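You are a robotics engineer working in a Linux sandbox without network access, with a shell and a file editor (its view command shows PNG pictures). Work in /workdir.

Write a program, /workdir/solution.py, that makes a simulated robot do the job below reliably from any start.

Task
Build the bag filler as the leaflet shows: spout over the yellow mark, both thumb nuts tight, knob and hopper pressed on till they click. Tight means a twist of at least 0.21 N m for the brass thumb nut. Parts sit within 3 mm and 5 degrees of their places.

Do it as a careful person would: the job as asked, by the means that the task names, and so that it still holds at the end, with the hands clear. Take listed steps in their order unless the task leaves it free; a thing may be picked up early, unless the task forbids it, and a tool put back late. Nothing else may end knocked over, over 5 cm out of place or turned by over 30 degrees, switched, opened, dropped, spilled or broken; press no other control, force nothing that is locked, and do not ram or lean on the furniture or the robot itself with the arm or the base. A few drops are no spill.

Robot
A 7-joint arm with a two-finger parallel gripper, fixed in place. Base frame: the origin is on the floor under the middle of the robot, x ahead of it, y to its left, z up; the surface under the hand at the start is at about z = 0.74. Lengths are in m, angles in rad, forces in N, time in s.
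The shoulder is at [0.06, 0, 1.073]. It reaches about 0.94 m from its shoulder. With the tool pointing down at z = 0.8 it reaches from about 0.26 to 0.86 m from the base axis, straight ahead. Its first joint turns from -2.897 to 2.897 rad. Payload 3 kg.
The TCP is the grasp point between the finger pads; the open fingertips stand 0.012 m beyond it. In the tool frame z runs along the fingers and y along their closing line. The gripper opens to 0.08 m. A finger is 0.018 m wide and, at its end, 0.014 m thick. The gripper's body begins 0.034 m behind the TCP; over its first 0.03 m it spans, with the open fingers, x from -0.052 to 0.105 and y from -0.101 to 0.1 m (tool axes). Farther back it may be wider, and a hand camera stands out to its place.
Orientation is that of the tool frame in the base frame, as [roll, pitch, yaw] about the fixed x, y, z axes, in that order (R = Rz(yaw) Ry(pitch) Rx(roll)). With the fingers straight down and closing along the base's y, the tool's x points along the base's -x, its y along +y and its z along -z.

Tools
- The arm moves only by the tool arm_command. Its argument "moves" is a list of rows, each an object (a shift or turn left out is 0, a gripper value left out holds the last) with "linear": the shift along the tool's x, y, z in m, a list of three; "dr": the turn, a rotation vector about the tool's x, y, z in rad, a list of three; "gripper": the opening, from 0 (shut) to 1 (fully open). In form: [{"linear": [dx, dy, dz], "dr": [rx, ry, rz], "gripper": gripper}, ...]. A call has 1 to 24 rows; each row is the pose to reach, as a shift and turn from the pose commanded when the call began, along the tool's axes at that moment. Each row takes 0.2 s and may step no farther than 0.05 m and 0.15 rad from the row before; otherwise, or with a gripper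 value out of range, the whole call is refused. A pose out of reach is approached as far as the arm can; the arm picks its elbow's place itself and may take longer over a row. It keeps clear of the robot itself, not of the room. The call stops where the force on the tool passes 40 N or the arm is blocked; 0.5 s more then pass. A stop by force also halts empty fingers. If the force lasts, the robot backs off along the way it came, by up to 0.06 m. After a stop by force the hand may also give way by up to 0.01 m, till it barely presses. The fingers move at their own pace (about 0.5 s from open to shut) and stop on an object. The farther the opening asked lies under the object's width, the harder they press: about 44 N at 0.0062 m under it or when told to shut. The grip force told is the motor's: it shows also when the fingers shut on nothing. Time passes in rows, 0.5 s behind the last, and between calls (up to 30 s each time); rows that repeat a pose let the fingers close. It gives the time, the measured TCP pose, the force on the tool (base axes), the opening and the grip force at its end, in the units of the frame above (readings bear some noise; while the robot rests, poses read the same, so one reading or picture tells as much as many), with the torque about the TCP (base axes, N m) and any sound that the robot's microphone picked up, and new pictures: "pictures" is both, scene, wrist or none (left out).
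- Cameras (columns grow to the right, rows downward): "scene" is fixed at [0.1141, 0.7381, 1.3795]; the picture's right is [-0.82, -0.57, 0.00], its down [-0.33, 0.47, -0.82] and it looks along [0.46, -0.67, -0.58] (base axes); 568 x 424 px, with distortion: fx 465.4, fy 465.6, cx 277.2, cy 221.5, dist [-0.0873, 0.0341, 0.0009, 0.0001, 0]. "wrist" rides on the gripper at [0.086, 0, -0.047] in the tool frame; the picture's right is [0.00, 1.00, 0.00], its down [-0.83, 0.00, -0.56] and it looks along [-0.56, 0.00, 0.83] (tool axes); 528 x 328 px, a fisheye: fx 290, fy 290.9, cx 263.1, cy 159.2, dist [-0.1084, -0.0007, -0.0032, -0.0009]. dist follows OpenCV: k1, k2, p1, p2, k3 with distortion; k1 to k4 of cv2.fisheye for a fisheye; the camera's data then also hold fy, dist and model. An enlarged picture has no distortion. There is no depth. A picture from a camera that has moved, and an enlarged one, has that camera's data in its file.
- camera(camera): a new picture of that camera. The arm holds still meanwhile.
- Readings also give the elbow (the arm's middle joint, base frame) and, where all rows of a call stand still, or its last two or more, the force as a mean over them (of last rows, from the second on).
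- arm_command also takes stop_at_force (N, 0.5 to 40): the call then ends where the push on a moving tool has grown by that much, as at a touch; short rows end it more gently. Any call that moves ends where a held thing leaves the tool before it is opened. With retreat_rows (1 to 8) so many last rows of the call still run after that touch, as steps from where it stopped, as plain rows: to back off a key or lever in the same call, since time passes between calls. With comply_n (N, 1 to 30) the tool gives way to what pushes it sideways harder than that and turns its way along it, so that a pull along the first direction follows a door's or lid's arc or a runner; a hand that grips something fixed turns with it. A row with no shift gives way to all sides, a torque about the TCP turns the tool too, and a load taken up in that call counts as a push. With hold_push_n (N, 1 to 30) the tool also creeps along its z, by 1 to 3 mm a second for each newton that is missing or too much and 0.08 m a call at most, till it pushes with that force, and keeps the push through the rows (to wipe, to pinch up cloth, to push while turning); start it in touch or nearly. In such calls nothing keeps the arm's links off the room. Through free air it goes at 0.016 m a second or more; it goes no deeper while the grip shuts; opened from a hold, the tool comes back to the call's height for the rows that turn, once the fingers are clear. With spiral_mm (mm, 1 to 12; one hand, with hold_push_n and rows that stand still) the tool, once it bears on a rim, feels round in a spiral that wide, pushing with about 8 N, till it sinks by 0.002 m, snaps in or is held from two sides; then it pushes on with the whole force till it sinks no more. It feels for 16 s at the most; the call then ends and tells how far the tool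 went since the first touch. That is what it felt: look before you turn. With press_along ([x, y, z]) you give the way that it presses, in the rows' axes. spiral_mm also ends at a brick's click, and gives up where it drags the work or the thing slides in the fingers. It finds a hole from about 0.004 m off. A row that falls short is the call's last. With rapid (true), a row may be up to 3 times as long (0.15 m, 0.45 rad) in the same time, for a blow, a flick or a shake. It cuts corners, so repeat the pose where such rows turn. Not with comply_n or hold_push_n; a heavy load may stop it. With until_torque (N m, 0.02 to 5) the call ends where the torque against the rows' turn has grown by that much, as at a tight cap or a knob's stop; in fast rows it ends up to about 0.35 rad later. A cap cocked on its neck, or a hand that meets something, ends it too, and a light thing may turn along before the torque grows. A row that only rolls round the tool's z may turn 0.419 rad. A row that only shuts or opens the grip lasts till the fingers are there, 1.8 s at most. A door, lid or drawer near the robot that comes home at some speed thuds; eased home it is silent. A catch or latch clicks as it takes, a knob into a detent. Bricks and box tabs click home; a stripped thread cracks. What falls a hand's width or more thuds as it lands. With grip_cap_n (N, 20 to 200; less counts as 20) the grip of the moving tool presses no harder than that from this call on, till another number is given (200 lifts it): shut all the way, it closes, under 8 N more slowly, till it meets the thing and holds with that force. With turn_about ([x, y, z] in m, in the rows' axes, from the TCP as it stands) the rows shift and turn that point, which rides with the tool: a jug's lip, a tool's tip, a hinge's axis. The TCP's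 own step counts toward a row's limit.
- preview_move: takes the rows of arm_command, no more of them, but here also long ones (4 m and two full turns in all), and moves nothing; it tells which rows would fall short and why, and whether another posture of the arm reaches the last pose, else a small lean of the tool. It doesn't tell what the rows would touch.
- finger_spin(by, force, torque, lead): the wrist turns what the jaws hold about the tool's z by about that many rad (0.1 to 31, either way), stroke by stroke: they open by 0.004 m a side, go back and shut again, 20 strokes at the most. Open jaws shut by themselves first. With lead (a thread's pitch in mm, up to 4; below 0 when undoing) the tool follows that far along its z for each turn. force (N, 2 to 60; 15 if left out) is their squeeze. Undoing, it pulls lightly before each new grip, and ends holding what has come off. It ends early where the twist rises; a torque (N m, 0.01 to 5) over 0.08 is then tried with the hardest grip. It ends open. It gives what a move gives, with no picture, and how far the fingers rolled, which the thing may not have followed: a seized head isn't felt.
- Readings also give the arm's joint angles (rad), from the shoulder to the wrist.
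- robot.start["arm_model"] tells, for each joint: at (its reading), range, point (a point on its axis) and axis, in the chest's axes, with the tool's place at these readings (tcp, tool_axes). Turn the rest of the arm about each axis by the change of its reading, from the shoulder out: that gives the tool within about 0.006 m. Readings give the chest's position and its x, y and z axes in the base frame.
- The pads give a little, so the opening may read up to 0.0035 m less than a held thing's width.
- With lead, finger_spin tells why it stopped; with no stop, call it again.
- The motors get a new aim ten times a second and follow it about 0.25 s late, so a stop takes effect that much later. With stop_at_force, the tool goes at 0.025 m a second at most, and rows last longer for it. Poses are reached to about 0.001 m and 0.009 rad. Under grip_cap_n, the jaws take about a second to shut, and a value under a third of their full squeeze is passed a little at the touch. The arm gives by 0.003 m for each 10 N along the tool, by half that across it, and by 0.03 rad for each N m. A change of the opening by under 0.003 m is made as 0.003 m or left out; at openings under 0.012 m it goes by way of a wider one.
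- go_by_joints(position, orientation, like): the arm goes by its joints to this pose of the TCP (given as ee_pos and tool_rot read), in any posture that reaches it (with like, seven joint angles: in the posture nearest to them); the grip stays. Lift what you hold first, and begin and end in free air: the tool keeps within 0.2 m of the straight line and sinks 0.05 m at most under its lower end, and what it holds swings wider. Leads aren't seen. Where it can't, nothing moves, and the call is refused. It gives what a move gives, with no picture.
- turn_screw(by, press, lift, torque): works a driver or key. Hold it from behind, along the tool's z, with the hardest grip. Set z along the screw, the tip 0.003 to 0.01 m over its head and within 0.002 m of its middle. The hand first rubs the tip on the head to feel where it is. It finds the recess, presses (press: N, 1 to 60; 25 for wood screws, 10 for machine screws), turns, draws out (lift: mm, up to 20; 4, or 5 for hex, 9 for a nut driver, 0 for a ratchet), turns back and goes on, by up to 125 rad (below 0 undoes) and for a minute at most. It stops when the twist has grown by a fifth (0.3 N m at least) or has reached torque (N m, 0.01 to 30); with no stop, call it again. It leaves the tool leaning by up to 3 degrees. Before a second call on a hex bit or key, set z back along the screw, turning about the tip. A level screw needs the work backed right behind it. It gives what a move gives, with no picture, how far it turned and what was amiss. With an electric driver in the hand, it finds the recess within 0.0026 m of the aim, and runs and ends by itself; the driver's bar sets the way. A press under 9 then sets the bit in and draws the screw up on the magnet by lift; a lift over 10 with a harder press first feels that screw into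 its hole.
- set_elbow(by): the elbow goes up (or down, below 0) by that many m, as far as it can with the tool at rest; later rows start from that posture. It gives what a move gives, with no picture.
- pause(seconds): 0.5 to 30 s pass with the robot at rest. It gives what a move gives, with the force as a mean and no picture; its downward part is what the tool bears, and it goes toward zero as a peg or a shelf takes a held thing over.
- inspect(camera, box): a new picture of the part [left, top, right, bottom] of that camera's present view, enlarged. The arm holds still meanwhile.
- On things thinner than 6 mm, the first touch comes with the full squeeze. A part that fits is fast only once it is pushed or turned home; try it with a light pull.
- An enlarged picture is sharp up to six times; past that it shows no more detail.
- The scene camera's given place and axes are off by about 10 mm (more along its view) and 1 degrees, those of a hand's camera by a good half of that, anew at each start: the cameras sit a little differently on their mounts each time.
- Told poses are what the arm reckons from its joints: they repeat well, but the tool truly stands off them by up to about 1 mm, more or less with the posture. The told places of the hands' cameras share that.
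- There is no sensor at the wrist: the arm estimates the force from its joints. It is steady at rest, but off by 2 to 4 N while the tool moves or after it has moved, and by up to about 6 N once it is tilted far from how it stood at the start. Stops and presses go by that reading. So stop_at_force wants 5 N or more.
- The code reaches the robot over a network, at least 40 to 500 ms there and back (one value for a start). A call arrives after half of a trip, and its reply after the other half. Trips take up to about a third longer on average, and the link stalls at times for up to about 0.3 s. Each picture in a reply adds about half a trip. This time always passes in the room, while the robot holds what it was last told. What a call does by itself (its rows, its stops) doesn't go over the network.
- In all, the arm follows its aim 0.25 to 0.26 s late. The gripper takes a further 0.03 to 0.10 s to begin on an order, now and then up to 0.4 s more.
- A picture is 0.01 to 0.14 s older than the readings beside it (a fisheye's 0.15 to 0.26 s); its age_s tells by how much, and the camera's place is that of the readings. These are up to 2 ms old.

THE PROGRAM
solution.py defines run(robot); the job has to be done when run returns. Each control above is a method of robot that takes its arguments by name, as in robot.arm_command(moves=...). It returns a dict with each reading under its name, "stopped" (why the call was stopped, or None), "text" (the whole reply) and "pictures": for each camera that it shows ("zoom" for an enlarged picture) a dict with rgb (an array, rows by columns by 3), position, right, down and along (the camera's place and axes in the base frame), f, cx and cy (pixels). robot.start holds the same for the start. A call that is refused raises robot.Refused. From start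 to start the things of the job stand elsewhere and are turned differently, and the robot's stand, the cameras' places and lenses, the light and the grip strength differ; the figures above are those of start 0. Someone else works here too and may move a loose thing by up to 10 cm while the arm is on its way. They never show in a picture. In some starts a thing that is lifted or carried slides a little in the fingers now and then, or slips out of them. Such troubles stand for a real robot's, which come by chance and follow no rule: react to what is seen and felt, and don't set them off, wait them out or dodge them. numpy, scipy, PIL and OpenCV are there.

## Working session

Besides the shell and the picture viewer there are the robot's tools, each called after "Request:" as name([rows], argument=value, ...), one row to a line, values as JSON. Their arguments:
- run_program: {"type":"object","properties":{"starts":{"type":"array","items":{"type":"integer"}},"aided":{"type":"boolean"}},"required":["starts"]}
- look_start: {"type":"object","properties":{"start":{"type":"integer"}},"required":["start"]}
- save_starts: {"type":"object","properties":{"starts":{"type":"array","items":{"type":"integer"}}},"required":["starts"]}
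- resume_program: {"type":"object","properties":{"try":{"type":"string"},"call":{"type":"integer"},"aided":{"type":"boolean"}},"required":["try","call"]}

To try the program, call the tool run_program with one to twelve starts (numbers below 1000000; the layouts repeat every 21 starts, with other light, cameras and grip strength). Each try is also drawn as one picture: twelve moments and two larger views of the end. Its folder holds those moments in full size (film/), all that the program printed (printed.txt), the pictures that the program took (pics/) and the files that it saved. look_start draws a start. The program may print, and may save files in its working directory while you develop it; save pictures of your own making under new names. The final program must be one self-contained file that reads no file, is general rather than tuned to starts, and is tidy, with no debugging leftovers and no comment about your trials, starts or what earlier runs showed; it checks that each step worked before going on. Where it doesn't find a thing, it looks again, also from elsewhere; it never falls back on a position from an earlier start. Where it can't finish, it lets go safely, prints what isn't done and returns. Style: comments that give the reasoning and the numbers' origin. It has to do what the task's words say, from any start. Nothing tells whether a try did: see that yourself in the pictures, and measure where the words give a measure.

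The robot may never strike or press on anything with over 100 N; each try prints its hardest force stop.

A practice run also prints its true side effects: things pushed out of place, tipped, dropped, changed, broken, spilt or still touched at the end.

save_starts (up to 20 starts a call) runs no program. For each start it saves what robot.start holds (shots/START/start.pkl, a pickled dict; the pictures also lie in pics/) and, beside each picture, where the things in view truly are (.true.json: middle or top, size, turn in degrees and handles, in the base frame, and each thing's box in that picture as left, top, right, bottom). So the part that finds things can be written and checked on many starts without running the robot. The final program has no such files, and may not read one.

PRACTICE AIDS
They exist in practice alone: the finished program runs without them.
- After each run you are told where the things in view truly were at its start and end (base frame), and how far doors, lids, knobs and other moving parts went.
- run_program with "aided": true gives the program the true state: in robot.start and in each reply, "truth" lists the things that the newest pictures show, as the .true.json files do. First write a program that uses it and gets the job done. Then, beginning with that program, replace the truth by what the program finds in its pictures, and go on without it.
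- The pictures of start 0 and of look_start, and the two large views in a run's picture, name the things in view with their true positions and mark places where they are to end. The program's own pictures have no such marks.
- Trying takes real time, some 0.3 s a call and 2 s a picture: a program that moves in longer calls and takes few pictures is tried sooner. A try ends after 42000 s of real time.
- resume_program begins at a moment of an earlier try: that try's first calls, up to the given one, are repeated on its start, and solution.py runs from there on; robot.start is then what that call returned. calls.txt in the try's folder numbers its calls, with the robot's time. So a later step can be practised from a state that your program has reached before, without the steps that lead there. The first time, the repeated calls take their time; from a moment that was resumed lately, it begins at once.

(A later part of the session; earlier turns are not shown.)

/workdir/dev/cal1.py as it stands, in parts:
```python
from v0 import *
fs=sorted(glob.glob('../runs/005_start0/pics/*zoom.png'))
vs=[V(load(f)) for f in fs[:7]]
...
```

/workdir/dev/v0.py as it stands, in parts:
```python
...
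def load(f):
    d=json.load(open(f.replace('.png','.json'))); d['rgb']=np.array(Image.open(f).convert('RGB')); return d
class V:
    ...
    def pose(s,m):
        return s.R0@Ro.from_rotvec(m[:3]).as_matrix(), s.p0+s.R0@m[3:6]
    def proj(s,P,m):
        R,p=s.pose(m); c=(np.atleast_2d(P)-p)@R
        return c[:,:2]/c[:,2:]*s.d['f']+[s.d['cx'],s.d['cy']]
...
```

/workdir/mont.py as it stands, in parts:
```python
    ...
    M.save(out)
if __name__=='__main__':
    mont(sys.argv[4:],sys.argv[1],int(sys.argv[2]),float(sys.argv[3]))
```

Request:
run_program(starts=[0,3,4,5,8,10,12,13,14,15,17,18])

```text
start 0: the program ran to its end; ended at 74 s after 82 calls; force stops 0; side effects: none; picture: runs/007_start0/film.png
truly, at the start (base frame, m): filler base middle [0.579, 0.159, 0.827], turned -89.0 degrees; long sleeve middle [0.76, 0.245, 0.795], turned 90.0 degrees; short sleeve middle [0.801, 0.44, 0.764], turned 34.0 degrees; long sleeve middle [0.76, 0.065, 0.795], turned 90.0 degrees; short sleeve middle [0.492, 0.182, 0.753], turned 154.0 degrees; white slide bed middle [0.565, 0.345, 0.748], turned -2.0 degrees; steel spout middle [0.698, 0.0, 0.76], turned 95.0 degrees; green portion slide middle [0.543, -0.084, 0.756], turned -27.0 degrees; grey top plate middle [0.69, 0.442, 0.745], turned 11.0 degrees; green hopper lid middle [0.514, -0.261, 0.756], turned -48.0 degrees; brass thumb nut middle [0.682, 0.197, 0.748], turned -133.0 degrees; brass thumb nut middle [0.662, -0.072, 0.748], turned -15.0 degrees; red slide knob middle [0.696, 0.093, 0.756], turned 82.0 degrees; hopper middle [0.709, -0.165, 0.779], turned -175.0 degrees; grinding cone middle [0.655, -0.305, 0.783], turned -90.0 degrees; wooden mill drawer middle [0.596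, -0.405, 0.762], turned -90.0 degrees
truly, at the end (base frame, m): filler base middle [0.579, 0.159, 0.827], turned -89.0 degrees; long sleeve middle [0.76, 0.245, 0.795], turned 90.0 degrees; short sleeve middle [0.801, 0.44, 0.764], turned 34.0 degrees; long sleeve middle [0.76, 0.065, 0.795], turned 90.0 degrees; short sleeve middle [0.492, 0.182, 0.753], turned 154.0 degrees; white slide bed middle [0.565, 0.345, 0.748], turned -2.0 degrees; steel spout middle [0.698, 0.0, 0.76], turned 95.0 degrees; green portion slide middle [0.543, -0.084, 0.756], turned -27.0 degrees; grey top plate middle [0.69, 0.442, 0.745], turned 11.0 degrees; green hopper lid middle [0.514, -0.261, 0.756], turned -48.0 degrees; brass thumb nut middle [0.682, 0.197, 0.748], turned -133.0 degrees; brass thumb nut middle [0.662, -0.072, 0.748], turned -15.0 degrees; red slide knob middle [0.696, 0.093, 0.756], turned 82.0 degrees; hopper middle [0.709, -0.165, 0.779], turned -175.0 degrees

start 3: the program ran to its end; ended at 80 s after 82 calls; force stops 0; side effects: none; picture: runs/007_start3/film.png
truly, at the start (base frame, m): filler base middle [0.511, -0.156, 0.827], turned 145.0 degrees; long sleeve middle [0.757, -0.3, 0.795], turned 48.0 degrees; short sleeve middle [0.771, -0.198, 0.753], turned -102.0 degrees; long sleeve middle [0.637, -0.435, 0.795], turned 48.0 degrees; short sleeve middle [0.716, -0.33, 0.761], turned 78.0 degrees; white slide bed middle [0.658, -0.054, 0.748], turned -54.0 degrees; steel spout middle [0.538, -0.339, 0.76], turned 145.0 degrees; green portion slide middle [0.355, -0.396, 0.756], turned -52.0 degrees; grey top plate middle [0.83, -0.057, 0.745], turned -44.0 degrees; green hopper lid middle [0.189, -0.485, 0.756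], turned -51.0 degrees; brass thumb nut middle [0.584, -0.388, 0.748], turned 26.0 degrees; brass thumb nut middle [0.653, -0.263, 0.748], turned 130.0 degrees; red slide knob middle [0.31, -0.538, 0.756], turned 146.0 degrees; hopper middle [0.447, -0.534, 0.779], turned 27.0 degrees; wooden mill drawer middle [0.17, -0.672, 0.762], turned -135.0 degrees; grinding cone middle [0.283, -0.643, 0.783], turned -135.0 degrees
truly, at the end (base frame, m): filler base middle [0.511, -0.156, 0.827], turned 145.0 degrees; long sleeve middle [0.757, -0.3, 0.795], turned 48.0 degrees; short sleeve middle [0.771, -0.198, 0.753], turned -102.0 degrees; long sleeve middle [0.637, -0.435, 0.795], turned 48.0 degrees; short sleeve middle [0.716, -0.33, 0.761], turned 78.0 degrees; white slide bed middle [0.658, -0.054, 0.748], turned -54.0 degrees; steel spout middle [0.538, -0.339, 0.76], turned 145.0 degrees; green portion slide middle [0.355, -0.396, 0.756], turned -52.0 degrees; grey top plate middle [0.83, -0.057, 0.745], turned -44.0 degrees; green hopper lid middle [0.189, -0.485, 0.756], turned -51.0 degrees; brass thumb nut middle [0.584, -0.388, 0.748], turned 26.0 degrees; brass thumb nut middle [0.653, -0.263, 0.748], turned 130.0 degrees; red slide knob middle [0.31, -0.538, 0.756], turned 146.0 degrees; hopper middle [0.447, -0.534, 0.779], turned 27.0 degrees

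start 4: the program ran to its end; ended at 73 s after 82 calls; force stops 0; side effects: none; picture: runs/007_start4/film.png
truly, at the start (base frame, m): filler base middle [0.575, 0.155, 0.827], turned -90.0 degrees; long sleeve middle [0.76, 0.241, 0.795], turned 88.0 degrees; short sleeve middle [0.664, 0.2, 0.753], turned 109.0 degrees; long sleeve middle [0.753, 0.061, 0.795], turned 88.0 degrees; short sleeve middle [0.671, 0.261, 0.753], turned 15.0 degrees; white slide bed middle [0.597, 0.343, 0.748], turned -4.0 degrees; steel spout middle [0.684, -0.204, 0.76], turned -21.0 degrees; green portion slide middle [0.605, -0.028, 0.756], turned -3.0 degrees; grey top plate middle [0.649, 0.45, 0.745], turned 2.0 degrees; green hopper lid middle [0.41, -0.109, 0.756], turned -105.0 degrees; brass thumb nut middle [0.689, 0.059, 0.748], turned -34.0 degrees; brass thumb nut middle [0.417, 0.144, 0.748], turned -100.0 degrees; red slide knob middle [0.741, -0.183, 0.756], turned 180.0 degrees; hopper middle [0.742, -0.059, 0.779], turned 88.0 degrees
truly, at the end (base frame, m): filler base middle [0.575, 0.155, 0.827], turned -90.0 degrees; long sleeve middle [0.76, 0.241, 0.795], turned 88.0 degrees; short sleeve middle [0.664, 0.2, 0.753], turned 109.0 degrees; long sleeve middle [0.753, 0.061, 0.795], turned 88.0 degrees; short sleeve middle [0.671, 0.261, 0.753], turned 15.0 degrees; white slide bed middle [0.597, 0.343, 0.748], turned -4.0 degrees; steel spout middle [0.684, -0.204, 0.76], turned -21.0 degrees; green portion slide middle [0.605, -0.028, 0.756], turned -3.0 degrees; grey top plate middle [0.649, 0.45, 0.745], turned 2.0 degrees; green hopper lid middle [0.41, -0.109, 0.756], turned -105.0 degrees; brass thumb nut middle [0.689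, 0.059, 0.748], turned -34.0 degrees; brass thumb nut middle [0.417, 0.144, 0.748], turned -100.0 degrees; red slide knob middle [0.741, -0.183, 0.756], turned 180.0 degrees; hopper middle [0.742, -0.059, 0.779], turned 88.0 degrees

start 5: the program ran to its end; ended at 71 s after 82 calls; force stops 0; side effects: none; picture: runs/007_start5/film.png
truly, at the start (base frame, m): filler base middle [0.573, 0.205, 0.827], turned -89.0 degrees; long sleeve middle [0.745, 0.289, 0.795], turned 89.0 degrees; short sleeve middle [0.58, 0.468, 0.749], turned 149.0 degrees; long sleeve middle [0.743, 0.109, 0.795], turned 89.0 degrees; short sleeve middle [0.762, 0.374, 0.753], turned 36.0 degrees; white slide bed middle [0.581, 0.381, 0.748], turned -1.0 degrees; steel spout middle [0.739, -0.014, 0.76], turned -9.0 degrees; green portion slide middle [0.616, -0.034, 0.756], turned 9.0 degrees; grey top plate middle [0.574, 0.517, 0.745], turned -17.0 degrees; green hopper lid middle [0.403, -0.014, 0.756], turned 79.0 degrees; brass thumb nut middle [0.682, 0.092, 0.748], turned -18.0 degrees; brass thumb nut middle [0.668, 0.263, 0.748], turned 110.0 degrees; red slide knob middle [0.468, 0.148, 0.756], turned -1.0 degrees; hopper middle [0.762, -0.164, 0.779], turned -160.0 degrees; grinding cone middle [0.655, -0.255, 0.783], turned -90.0 degrees; wooden mill drawer middle [0.596, -0.355, 0.762], turned -90.0 degrees
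truly, at the end (base frame, m): filler base middle [0.573, 0.205, 0.827], turned -89.0 degrees; long sleeve middle [0.745, 0.289, 0.795], turned 89.0 degrees; short sleeve middle [0.58, 0.468, 0.749], turned 149.0 degrees; long sleeve middle [0.743, 0.109, 0.795], turned 89.0 degrees; short sleeve middle [0.762, 0.374, 0.753], turned 36.0 degrees; white slide bed middle [0.581, 0.381, 0.748], turned -1.0 degrees; steel spout middle [0.739, -0.014, 0.76], turned -9.0 degrees; green portion slide middle [0.616, -0.034, 0.756], turned 9.0 degrees; grey top plate middle [0.574, 0.517, 0.745], turned -17.0 degrees; green hopper lid middle [0.403, -0.014, 0.756], turned 79.0 degrees; brass thumb nut middle [0.682, 0.092, 0.748], turned -18.0 degrees; brass thumb nut middle [0.668, 0.263, 0.748], turned 110.0 degrees; red slide knob middle [0.468, 0.148, 0.756], turned -1.0 degrees; hopper middle [0.762, -0.164, 0.779], turned -160.0 degrees

start 8: the program ran to its end; ended at 73 s after 82 calls; force stops 0; side effects: none; picture: runs/007_start8/film.png
truly, at the start (base frame, m): filler base middle [0.574, 0.111, 0.827], turned -93.0 degrees; long sleeve middle [0.754, 0.181, 0.795], turned 94.0 degrees; short sleeve middle [0.769, 0.252, 0.753], turned 67.0 degrees; long sleeve middle [0.768, 0.002, 0.795], turned 94.0 degrees; short sleeve middle [0.695, 0.135, 0.753], turned 51.0 degrees; white slide bed middle [0.668, 0.332, 0.748], turned -3.0 degrees; steel spout middle [0.679, -0.018, 0.76], turned 92.0 degrees; green portion slide middle [0.641, -0.105, 0.756], turned 2.0 degrees; grey top plate middle [0.555, 0.433, 0.745], turned -3.0 degrees; green hopper lid middle [0.65, -0.22, 0.756], turned -14.0 degrees; brass thumb nut middle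 [0.715, 0.247, 0.748], turned 101.0 degrees; brass thumb nut middle [0.753, -0.102, 0.748], turned -38.0 degrees; red slide knob middle [0.398, 0.01, 0.756], turned 141.0 degrees; hopper middle [0.8, -0.239, 0.779], turned 67.0 degrees; grinding cone middle [0.655, -0.355, 0.783], turned -90.0 degrees
truly, at the end (base frame, m): filler base middle [0.574, 0.111, 0.827], turned -93.0 degrees; long sleeve middle [0.754, 0.181, 0.795], turned 94.0 degrees; short sleeve middle [0.769, 0.252, 0.753], turned 67.0 degrees; long sleeve middle [0.768, 0.002, 0.795], turned 94.0 degrees; short sleeve middle [0.695, 0.135, 0.753], turned 51.0 degrees; white slide bed middle [0.668, 0.332, 0.748], turned -3.0 degrees; steel spout middle [0.679, -0.018, 0.76], turned 92.0 degrees; green portion slide middle [0.641, -0.105, 0.756], turned 2.0 degrees; grey top plate middle [0.555, 0.433, 0.745], turned -3.0 degrees; green hopper lid middle [0.65, -0.22, 0.756], turned -14.0 degrees; brass thumb nut middle [0.715, 0.247, 0.748], turned 101.0 degrees; brass thumb nut middle [0.753, -0.102, 0.748], turned -38.0 degrees; red slide knob middle [0.398, 0.01, 0.756], turned 141.0 degrees; hopper middle [0.8, -0.239, 0.779], turned 67.0 degrees

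start 10: the program ran to its end; ended at 72 s after 82 calls; force stops 0; side effects: none; picture: runs/007_start10/film.png
truly, at the start (base frame, m): filler base middle [0.575, 0.205, 0.827], turned -90.0 degrees; long sleeve middle [0.761, 0.248, 0.795], turned 89.0 degrees; short sleeve middle [0.759, 0.466, 0.749], turned -173.0 degrees; long sleeve middle [0.758, 0.068, 0.795], turned 89.0 degrees; short sleeve middle [0.474, 0.136, 0.753], turned 154.0 degrees; white slide bed middle [0.585, 0.432, 0.748], turned 0.0 degrees; steel spout middle [0.655, 0.025, 0.76], turned 90.0 degrees; green portion slide middle [0.529, -0.026, 0.756], turned 3.0 degrees; grey top plate middle [0.698, 0.516, 0.745], turned -4.0 degrees; green hopper lid middle [0.494, -0.183, 0.756], turned 129.0 degrees; brass thumb nut middle [0.699, 0.278, 0.748], turned -103.0 degrees; brass thumb nut middle [0.667, 0.133, 0.748], turned 156.0 degrees; red slide knob middle [0.681, -0.148, 0.756], turned -102.0 degrees; hopper middle [0.79, -0.119, 0.779], turned -176.0 degrees; peg board middle [0.759, 0.158, 0.755], turned -91.0 degrees; grinding cone middle [0.655, -0.255, 0.783], turned -90.0 degrees
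truly, at the end (base frame, m): filler base middle [0.575, 0.205, 0.827], turned -90.0 degrees; long sleeve middle [0.761, 0.248, 0.795], turned 89.0 degrees; short sleeve middle [0.759, 0.466, 0.749], turned -173.0 degrees; long sleeve middle [0.758, 0.068, 0.795], turned 89.0 degrees; short sleeve middle [0.474, 0.136, 0.753], turned 154.0 degrees; white slide bed middle [0.585, 0.432, 0.748], turned 0.0 degrees; steel spout middle [0.655, 0.025, 0.76], turned 90.0 degrees; green portion slide middle [0.529, -0.026, 0.756], turned 3.0 degrees; grey top plate middle [0.698, 0.516, 0.745], turned -4.0 degrees; green hopper lid middle [0.494, -0.183, 0.756], turned 129.0 degrees; brass thumb nut middle [0.699, 0.278, 0.748], turned -103.0 degrees; brass thumb nut middle [0.667, 0.133, 0.748], turned 156.0 degrees; red slide knob middle [0.681, -0.148, 0.756], turned -102.0 degrees; hopper middle [0.79, -0.119, 0.779], turned -176.0 degrees

start 12: the program ran to its end; ended at 82 s after 82 calls; force stops 0; side effects: none; picture: runs/007_start12/film.png
truly, at the start (base frame, m): filler base middle [0.575, 0.305, 0.827], turned -90.0 degrees; long sleeve middle [0.777, 0.458, 0.795], turned 85.0 degrees; short sleeve middle [0.761, 0.421, 0.761], turned 12.0 degrees; long sleeve middle [0.76, 0.279, 0.795], turned 85.0 degrees; short sleeve middle [0.656, 0.637, 0.763], turned 176.0 degrees; white slide bed middle [0.499, 0.499, 0.748], turned 12.0 degrees; steel spout middle [0.631, -0.014, 0.76], turned 103.0 degrees; green portion slide middle [0.614, 0.111, 0.756], turned 180.0 degrees; grey top plate middle [0.584, 0.612, 0.745], turned 6.0 degrees; green hopper lid middle [0.417, 0.049, 0.756], turned -86.0 degrees; brass thumb nut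 middle [0.699, 0.437, 0.748], turned -148.0 degrees; brass thumb nut middle [0.683, 0.335, 0.748], turned 38.0 degrees; red slide knob middle [0.456, 0.241, 0.756], turned -179.0 degrees; hopper middle [0.852, 0.024, 0.779], turned 109.0 degrees; grinding cone middle [0.655, -0.155, 0.783], turned -90.0 degrees
truly, at the end (base frame, m): filler base middle [0.575, 0.305, 0.827], turned -90.0 degrees; long sleeve middle [0.777, 0.458, 0.795], turned 85.0 degrees; short sleeve middle [0.761, 0.421, 0.761], turned 12.0 degrees; long sleeve middle [0.76, 0.279, 0.795], turned 85.0 degrees; short sleeve middle [0.656, 0.637, 0.763], turned 176.0 degrees; white slide bed middle [0.499, 0.499, 0.748], turned 12.0 degrees; steel spout middle [0.631, -0.014, 0.76], turned 103.0 degrees; green portion slide middle [0.614, 0.111, 0.756], turned 180.0 degrees; grey top plate middle [0.584, 0.612, 0.745], turned 6.0 degrees; green hopper lid middle [0.417, 0.049, 0.756], turned -86.0 degrees; brass thumb nut middle [0.699, 0.437, 0.748], turned -148.0 degrees; brass thumb nut middle [0.683, 0.335, 0.748], turned 38.0 degrees; red slide knob middle [0.456, 0.241, 0.756], turned -179.0 degrees; hopper middle [0.852, 0.024, 0.779], turned 109.0 degrees

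start 13: the program ran to its end; ended at 93 s after 82 calls; force stops 0; side effects: none; picture: runs/007_start13/film.png
truly, at the start (base frame, m): filler base middle [0.279, 0.415, 0.827], turned 41.0 degrees; long sleeve middle [0.451, 0.68, 0.795], turned 121.0 degrees; short sleeve middle [0.184, 0.848, 0.753], turned 80.0 degrees; long sleeve middle [0.544, 0.526, 0.795], turned 121.0 degrees; short sleeve middle [0.322, 0.778, 0.753], turned 38.0 degrees; white slide bed middle [0.182, 0.532, 0.748], turned 50.0 degrees; steel spout middle [0.742, 0.444, 0.76], turned 5.0 degrees; green portion slide middle [0.336, 0.266, 0.756], turned 73.0 degrees; grey top plate middle [0.19, 0.766, 0.745], turned 47.0 degrees; green hopper lid middle [0.542, 0.329, 0.756], turned -24.0 degrees; brass thumb nut middle [0.41, 0.393, 0.748], turned -140.0 degrees; brass thumb nut middle [0.372, 0.719, 0.748], turned 47.0 degrees; red slide knob middle [0.319, 0.687, 0.756], turned 30.0 degrees; hopper middle [0.631, 0.473, 0.779], turned 137.0 degrees
truly, at the end (base frame, m): filler base middle [0.279, 0.415, 0.827], turned 41.0 degrees; long sleeve middle [0.451, 0.68, 0.795], turned 121.0 degrees; short sleeve middle [0.184, 0.848, 0.753], turned 80.0 degrees; long sleeve middle [0.544, 0.526, 0.795], turned 121.0 degrees; short sleeve middle [0.322, 0.778, 0.753], turned 38.0 degrees; white slide bed middle [0.182, 0.532, 0.748], turned 50.0 degrees; steel spout middle [0.742, 0.444, 0.76], turned 5.0 degrees; green portion slide middle [0.336, 0.266, 0.756], turned 73.0 degrees; grey top plate middle [0.19, 0.766, 0.745], turned 47.0 degrees; green hopper lid middle [0.542, 0.329, 0.756], turned -24.0 degrees; brass thumb nut middle [0.41,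 0.393, 0.748], turned -140.0 degrees; brass thumb nut middle [0.372, 0.719, 0.748], turned 47.0 degrees; red slide knob middle [0.319, 0.687, 0.756], turned 30.0 degrees; hopper middle [0.631, 0.473, 0.779], turned 137.0 degrees

start 14: the program ran to its end; ended at 79 s after 82 calls; force stops 0; side effects: none; picture: runs/007_start14/film.png
truly, at the start (base frame, m): filler base middle [0.398, 0.559, 0.827], turned -44.0 degrees; long sleeve middle [0.445, 0.737, 0.795], turned 141.0 degrees; short sleeve middle [0.175, 0.757, 0.764], turned 4.0 degrees; long sleeve middle [0.585, 0.624, 0.795], turned 141.0 degrees; short sleeve middle [0.658, 0.521, 0.753], turned 63.0 degrees; white slide bed middle [0.306, 0.74, 0.748], turned 49.0 degrees; steel spout middle [0.579, 0.473, 0.76], turned -171.0 degrees; green portion slide middle [0.441, 0.31, 0.756], turned -15.0 degrees; grey top plate middle [0.207, 0.759, 0.745], turned 46.0 degrees; green hopper lid middle [0.661, 0.257, 0.756], turned 128.0 degrees; brass thumb nut middle [0.349, 0.421, 0.748], turned 67.0 degrees; brass thumb nut middle [0.413, 0.668, 0.748], turned 144.0 degrees; red slide knob middle [0.514, 0.566, 0.756], turned -49.0 degrees; hopper middle [0.763, 0.476, 0.779], turned 63.0 degrees
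truly, at the end (base frame, m): filler base middle [0.398, 0.559, 0.827], turned -44.0 degrees; long sleeve middle [0.445, 0.737, 0.795], turned 141.0 degrees; short sleeve middle [0.175, 0.757, 0.764], turned 4.0 degrees; long sleeve middle [0.585, 0.624, 0.795], turned 141.0 degrees; short sleeve middle [0.658, 0.521, 0.753], turned 63.0 degrees; white slide bed middle [0.306, 0.74, 0.748], turned 49.0 degrees; steel spout middle [0.579, 0.473, 0.76], turned -171.0 degrees; green portion slide middle [0.441, 0.31, 0.756], turned -15.0 degrees; grey top plate middle [0.207, 0.759, 0.745], turned 46.0 degrees; green hopper lid middle [0.661, 0.257, 0.756], turned 128.0 degrees; brass thumb nut middle [0.349, 0.421, 0.748], turned 67.0 degrees; brass thumb nut middle [0.413, 0.668, 0.748], turned 144.0 degrees; red slide knob middle [0.514, 0.566, 0.756], turned -49.0 degrees; hopper middle [0.763, 0.476, 0.779], turned 63.0 degrees

start 15: the program ran to its end; ended at 91 s after 82 calls; force stops 0; side effects: none; picture: runs/007_start15/film.png
truly, at the start (base frame, m): filler base middle [0.228, 0.536, 0.827], turned 116.0 degrees; long sleeve middle [0.392, 0.756, 0.795], turned 135.0 degrees; short sleeve middle [0.247, 0.725, 0.753], turned -91.0 degrees; long sleeve middle [0.52, 0.629, 0.795], turned 135.0 degrees; short sleeve middle [0.455, 0.599, 0.753], turned 14.0 degrees; white slide bed middle [0.205, 0.771, 0.748], turned 45.0 degrees; steel spout middle [0.643, 0.454, 0.76], turned 105.0 degrees; green portion slide middle [0.439, 0.463, 0.756], turned 42.0 degrees; grey top plate middle [0.099, 0.8, 0.745], turned 57.0 degrees; green hopper lid middle [0.408, 0.279, 0.756], turned -129.0 degrees; brass thumb nut middle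 [0.338, 0.649, 0.748], turned -118.0 degrees; brass thumb nut middle [0.542, 0.376, 0.748], turned -98.0 degrees; red slide knob middle [0.385, 0.599, 0.756], turned -34.0 degrees; hopper middle [0.62, 0.572, 0.779], turned 142.0 degrees; grinding cone middle [0.679, 0.318, 0.783], turned -45.0 degrees; wooden mill drawer middle [0.707, 0.205, 0.762], turned -45.0 degrees
truly, at the end (base frame, m): filler base middle [0.228, 0.536, 0.827], turned 116.0 degrees; long sleeve middle [0.392, 0.756, 0.795], turned 135.0 degrees; short sleeve middle [0.247, 0.725, 0.753], turned -91.0 degrees; long sleeve middle [0.52, 0.629, 0.795], turned 135.0 degrees; short sleeve middle [0.455, 0.599, 0.753], turned 14.0 degrees; white slide bed middle [0.205, 0.771, 0.748], turned 45.0 degrees; steel spout middle [0.643, 0.454, 0.76], turned 105.0 degrees; green portion slide middle [0.439, 0.463, 0.756], turned 42.0 degrees; grey top plate middle [0.099, 0.8, 0.745], turned 57.0 degrees; green hopper lid middle [0.408, 0.279, 0.756], turned -129.0 degrees; brass thumb nut middle [0.338, 0.649, 0.748], turned -118.0 degrees; brass thumb nut middle [0.542, 0.376, 0.748], turned -98.0 degrees; red slide knob middle [0.385, 0.599, 0.756], turned -34.0 degrees; hopper middle [0.62, 0.572, 0.779], turned 142.0 degrees

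start 17: the program ran to its end; ended at 95 s after 82 calls; force stops 0; side effects: none; picture: runs/007_start17/film.png
truly, at the start (base frame, m): filler base middle [0.457, 0.274, 0.827], turned 21.0 degrees; long sleeve middle [0.736, 0.328, 0.795], turned 89.0 degrees; short sleeve middle [0.696, 0.095, 0.753], turned -2.0 degrees; long sleeve middle [0.733, 0.148, 0.795], turned 89.0 degrees; short sleeve middle [0.728, -0.015, 0.753], turned 107.0 degrees; white slide bed middle [0.592, 0.434, 0.748], turned -3.0 degrees; steel spout middle [0.582, 0.001, 0.76], turned -47.0 degrees; green portion slide middle [0.517, -0.198, 0.756], turned -72.0 degrees; grey top plate middle [0.572, 0.535, 0.745], turned -5.0 degrees; green hopper lid middle [0.644, -0.134, 0.756], turned 173.0 degrees; brass thumb nut middle [0.478, -0.042, 0.748], turned -1.0 degrees; brass thumb nut middle [0.637, 0.141, 0.748], turned 1.0 degrees; red slide knob middle [0.583, 0.1, 0.756], turned 128.0 degrees; hopper middle [0.864, -0.086, 0.779], turned 178.0 degrees
truly, at the end (base frame, m): filler base middle [0.457, 0.274, 0.827], turned 21.0 degrees; long sleeve middle [0.736, 0.328, 0.795], turned 89.0 degrees; short sleeve middle [0.696, 0.095, 0.753], turned -2.0 degrees; long sleeve middle [0.733, 0.148, 0.795], turned 89.0 degrees; short sleeve middle [0.728, -0.015, 0.753], turned 107.0 degrees; white slide bed middle [0.592, 0.434, 0.748], turned -3.0 degrees; steel spout middle [0.582, 0.001, 0.76], turned -47.0 degrees; green portion slide middle [0.517, -0.198, 0.756], turned -72.0 degrees; grey top plate middle [0.572, 0.535, 0.745], turned -5.0 degrees; green hopper lid middle [0.644, -0.134, 0.756], turned 173.0 degrees; brass thumb nut middle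 [0.478, -0.042, 0.748], turned -1.0 degrees; brass thumb nut middle [0.637, 0.141, 0.748], turned 1.0 degrees; red slide knob middle [0.583, 0.1, 0.756], turned 128.0 degrees; hopper middle [0.864, -0.086, 0.779], turned 178.0 degrees

start 18: the program ran to its end; ended at 82 s after 82 calls; force stops 0; side effects: none; picture: runs/007_start18/film.png
truly, at the start (base frame, m): filler base middle [0.541, 0.267, 0.827], turned -94.0 degrees; long sleeve middle [0.78, 0.358, 0.795], turned 88.0 degrees; short sleeve middle [0.689, 0.203, 0.753], turned 81.0 degrees; long sleeve middle [0.772, 0.178, 0.795], turned 88.0 degrees; short sleeve middle [0.755, 0.103, 0.753], turned -2.0 degrees; white slide bed middle [0.621, 0.467, 0.748], turned 3.0 degrees; steel spout middle [0.702, 0.103, 0.76], turned 16.0 degrees; green portion slide middle [0.569, 0.054, 0.756], turned -3.0 degrees; grey top plate middle [0.57, 0.564, 0.745], turned 8.0 degrees; green hopper lid middle [0.697, -0.084, 0.756], turned -91.0 degrees; brass thumb nut middle [0.788, 0.419, 0.748], turned -9.0 degrees; brass thumb nut middle [0.652, 0.275, 0.748], turned 41.0 degrees; red slide knob middle [0.694, 0.037, 0.756], turned 147.0 degrees; hopper middle [0.862, -0.047, 0.779], turned -117.0 degrees; grinding cone middle [0.655, -0.205, 0.783], turned -90.0 degrees
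truly, at the end (base frame, m): filler base middle [0.541, 0.267, 0.827], turned -94.0 degrees; long sleeve middle [0.78, 0.358, 0.795], turned 88.0 degrees; short sleeve middle [0.689, 0.203, 0.753], turned 81.0 degrees; long sleeve middle [0.772, 0.178, 0.795], turned 88.0 degrees; short sleeve middle [0.755, 0.103, 0.753], turned -2.0 degrees; white slide bed middle [0.621, 0.467, 0.748], turned 3.0 degrees; steel spout middle [0.702, 0.103, 0.76], turned 16.0 degrees; green portion slide middle [0.569, 0.054, 0.756], turned -3.0 degrees; grey top plate middle [0.57, 0.564, 0.745], turned 8.0 degrees; green hopper lid middle [0.697, -0.084, 0.756], turned -91.0 degrees; brass thumb nut middle [0.788, 0.419, 0.748], turned -9.0 degrees; brass thumb nut middle [0.652, 0.275, 0.748], turned 41.0 degrees; red slide knob middle [0.694, 0.037, 0.756], turned 147.0 degrees; hopper middle [0.862, -0.047, 0.779], turned -117.0 degrees
```

```bash
cd /workdir; ls runs; du -sh runs; df -h . | tail -1
```

```text
002_start0
003_start0
004_start0
005_start0
006_start0
007_start0
007_start10
007_start12
007_start13
007_start14
007_start15
007_start17
007_start18
007_start3
007_start4
007_start5
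007_start8
777M	runs
/dev/vda        252G  2.2G   80G   3% /
```

```bash
cd /workdir/dev; cat > meas.py <<'E'
from v0 import *
m=np.array([0.0029,0.0116,-0.0174,0.0013,0.0003,-0.0041])
def plane(v,O,ex,ey,xr,yr,px):
    xs=np.arange(xr[0],xr[1],1/px);ys=np.arange(yr[1],yr[0],-1/px)
    X,Y=np.meshgrid(xs,ys); P=O+X.reshape(-1,1)*1e-3*ex+Y.reshape(-1,1)*1e-3*ey
    u=v.proj(P,m).astype(np.float32).reshape(*X.shape,2)
    im=cv2.remap(v.rgb,u[...,0],u[...,1],cv2.INTER_LINEAR); im=(255*(im/255.)**.7).astype(np.uint8)
    ov=im.copy()
    for x in range(int(np.ceil(xr[0]/5))*5,xr[1],5):
        c=int(round((x-xr[0])*px)); cv2.line(ov,(c,0),(c,im.shape[0]),(0,255,255) if x%10==0 else (120,160,160),1)
    for y in range(int(np.ceil(yr[0]/5))*5,yr[1],5):
        c=int(round((yr[1]-y)*px)); cv2.line(ov,(0,c),(im.shape[1],c),(0,255,255) if y%10==0 else (120,160,160),1)
    im=cv2.addWeighted(im,.75,ov,.25,0)
    for x in range(int(np.ceil(xr[0]/10))*10,xr[1],10): cv2.putText(im,str(x),(int((x-xr[0])*px),10),0,.35,(255,255,255))
    for y in range(int(np.ceil(yr[0]/10))*10,yr[1],10): cv2.putText(im,str(y),(0,int((yr[1]-y)*px)),0,.35,(255,255,255))
    return im
if __name__=='__main__':
    fs=sorted(glob.glob('../runs/006_start0/pics/*zoom.png'))[-6:]
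    out=[]
    for f,P,h in zip([fs[i] for i in (0,1,2,3,5)],([.662,-.072],[.696,.093],[.698,0],[.709,-.165],[.514,-.261]),(20,22,28,52,50)):
        v=V(load(f)); O=np.array([*P,.74]); d=O-v.pose(m)[1]; d[2]=0; d/=np.linalg.norm(d); ex=np.cross(d,[0,0,1])
        im=plane(v,O,ex,np.array([0,0,1.]),(-h,h),(-int(h*.3),2*h-int(h*.3)),250/h); out.append(im[:500,:500]); print(np.degrees(np.arctan2(v.pose(m)[1][2]-.76,np.linalg.norm((O-v.pose(m)[1])[:2]))))
    v=V(load(sorted(glob.glob('../runs/005_start0/pics/*zoom.png'))[8])); O=np.array([.5765,.259,.9]); d=O-v.pose(m)[1]; d[2]=0; d/=np.linalg.norm(d); ex=np.cross(d,[0,0,1])
    out.append(plane(v,O,ex,np.array([0,0,1.]),(-20,20),(-20,20),12.5)[:500,:500])
    Image.fromarray(np.vstack([np.hstack(out[:3]),np.hstack(out[3:])])).save('../pics/m.png')
E
python3 meas.py
```

```text
19.55928610716399
21.039376325009883
21.665248905374536
25.184117453363005
20.787619798378206
```

View /workdir/pics/m.png

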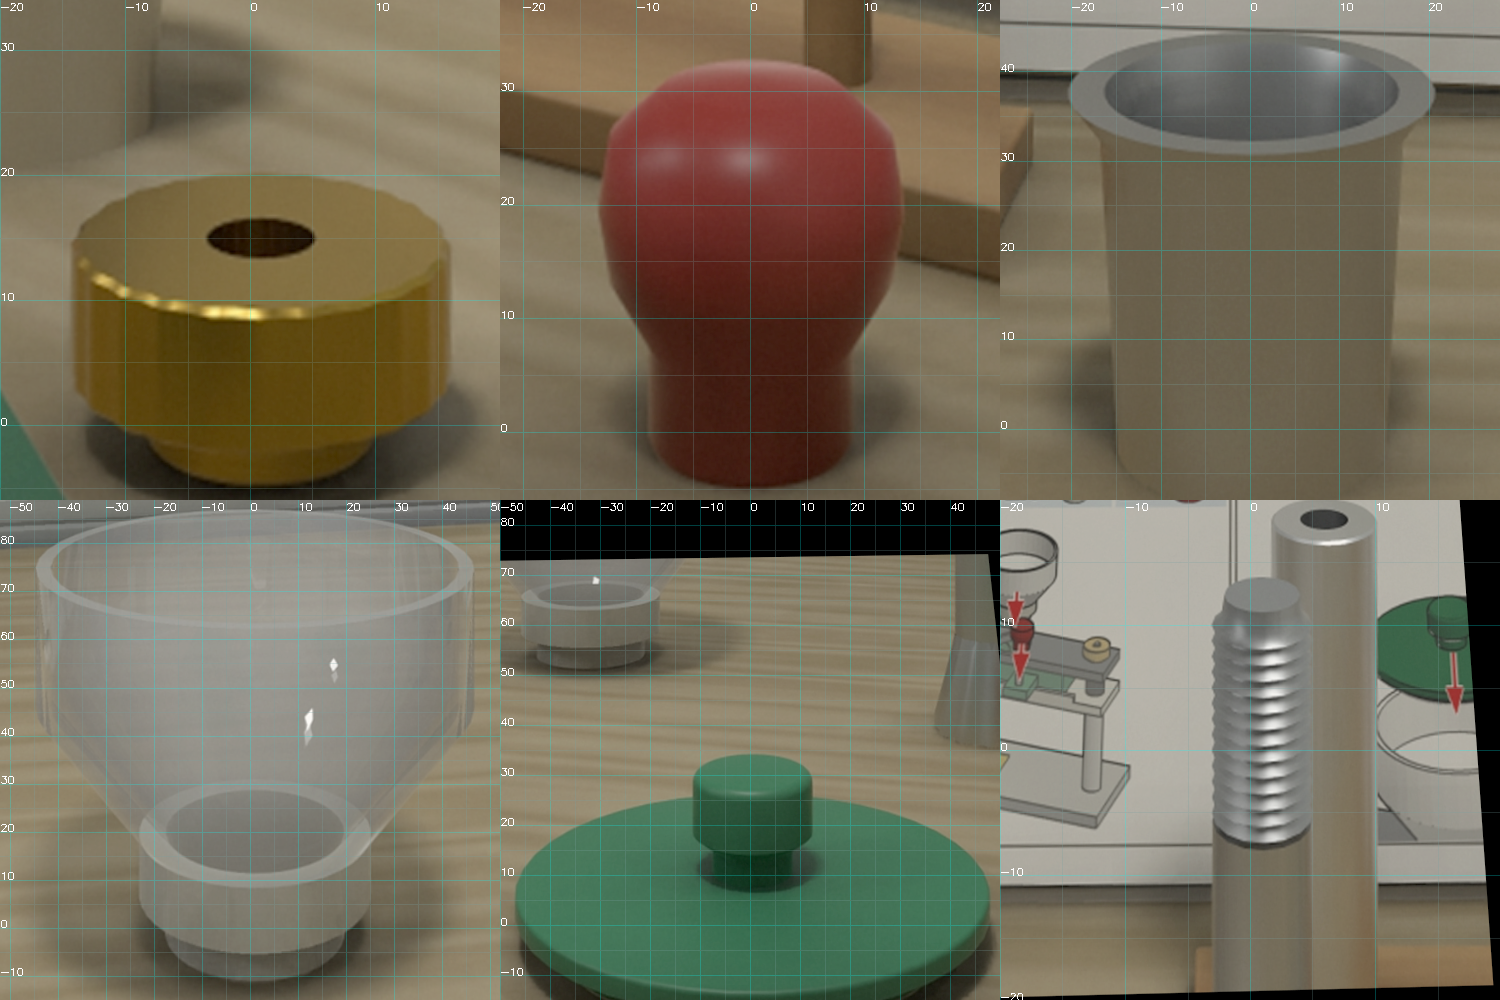

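```bash
cd /workdir/dev; cat > meas2.py <<'E'
from meas import *
fs=sorted(glob.glob('../runs/005_start0/pics/*zoom.png'))
def top(i,P,yaw,xr,yr,px):
    a=np.radians(yaw); return plane(V(load(fs[i])),np.array(P),np.array([np.cos(a),np.sin(a),0]),np.array([-np.sin(a),np.cos(a),0]),xr,yr,px)
a=top(9,[.565,.345,.75],-2,(-125,125),(-35,35),6)
b=top(12,[.69,.442,.75],11,(-125,125),(-35,35),6)
c=top(21,[.543,-.084,.766],-27,(-80,80),(-50,50),6)
d=top(10,[.565,.345,.75],-2,(-75,-5),(-35,35),540/70)
e=top(11,[.565,.345,.75],-2,(60,125),(-32,33),8)
f=top(13,[.69,.442,.75],11,(-32,33),(-32,33),8)
g=top(15,[.76,.245,.843],0,(-15,15),(-15,15),15)
M=np.zeros((420*2+600+520,1500,3),np.uint8)
def put(im,y,x): M[y:y+im.shape[0],x:x+im.shape[1]]=im[:M.shape[0]-y,:1500-x]
put(a,0,0);put(b,420,0);put(c,840,0);put(d,840,960);put(e,1440,0);put(f,1440,520);put(g,1440,1040)
Image.fromarray(M).save('../pics/m.png')
E
python3 meas2.py
```

```text
(no output)
```

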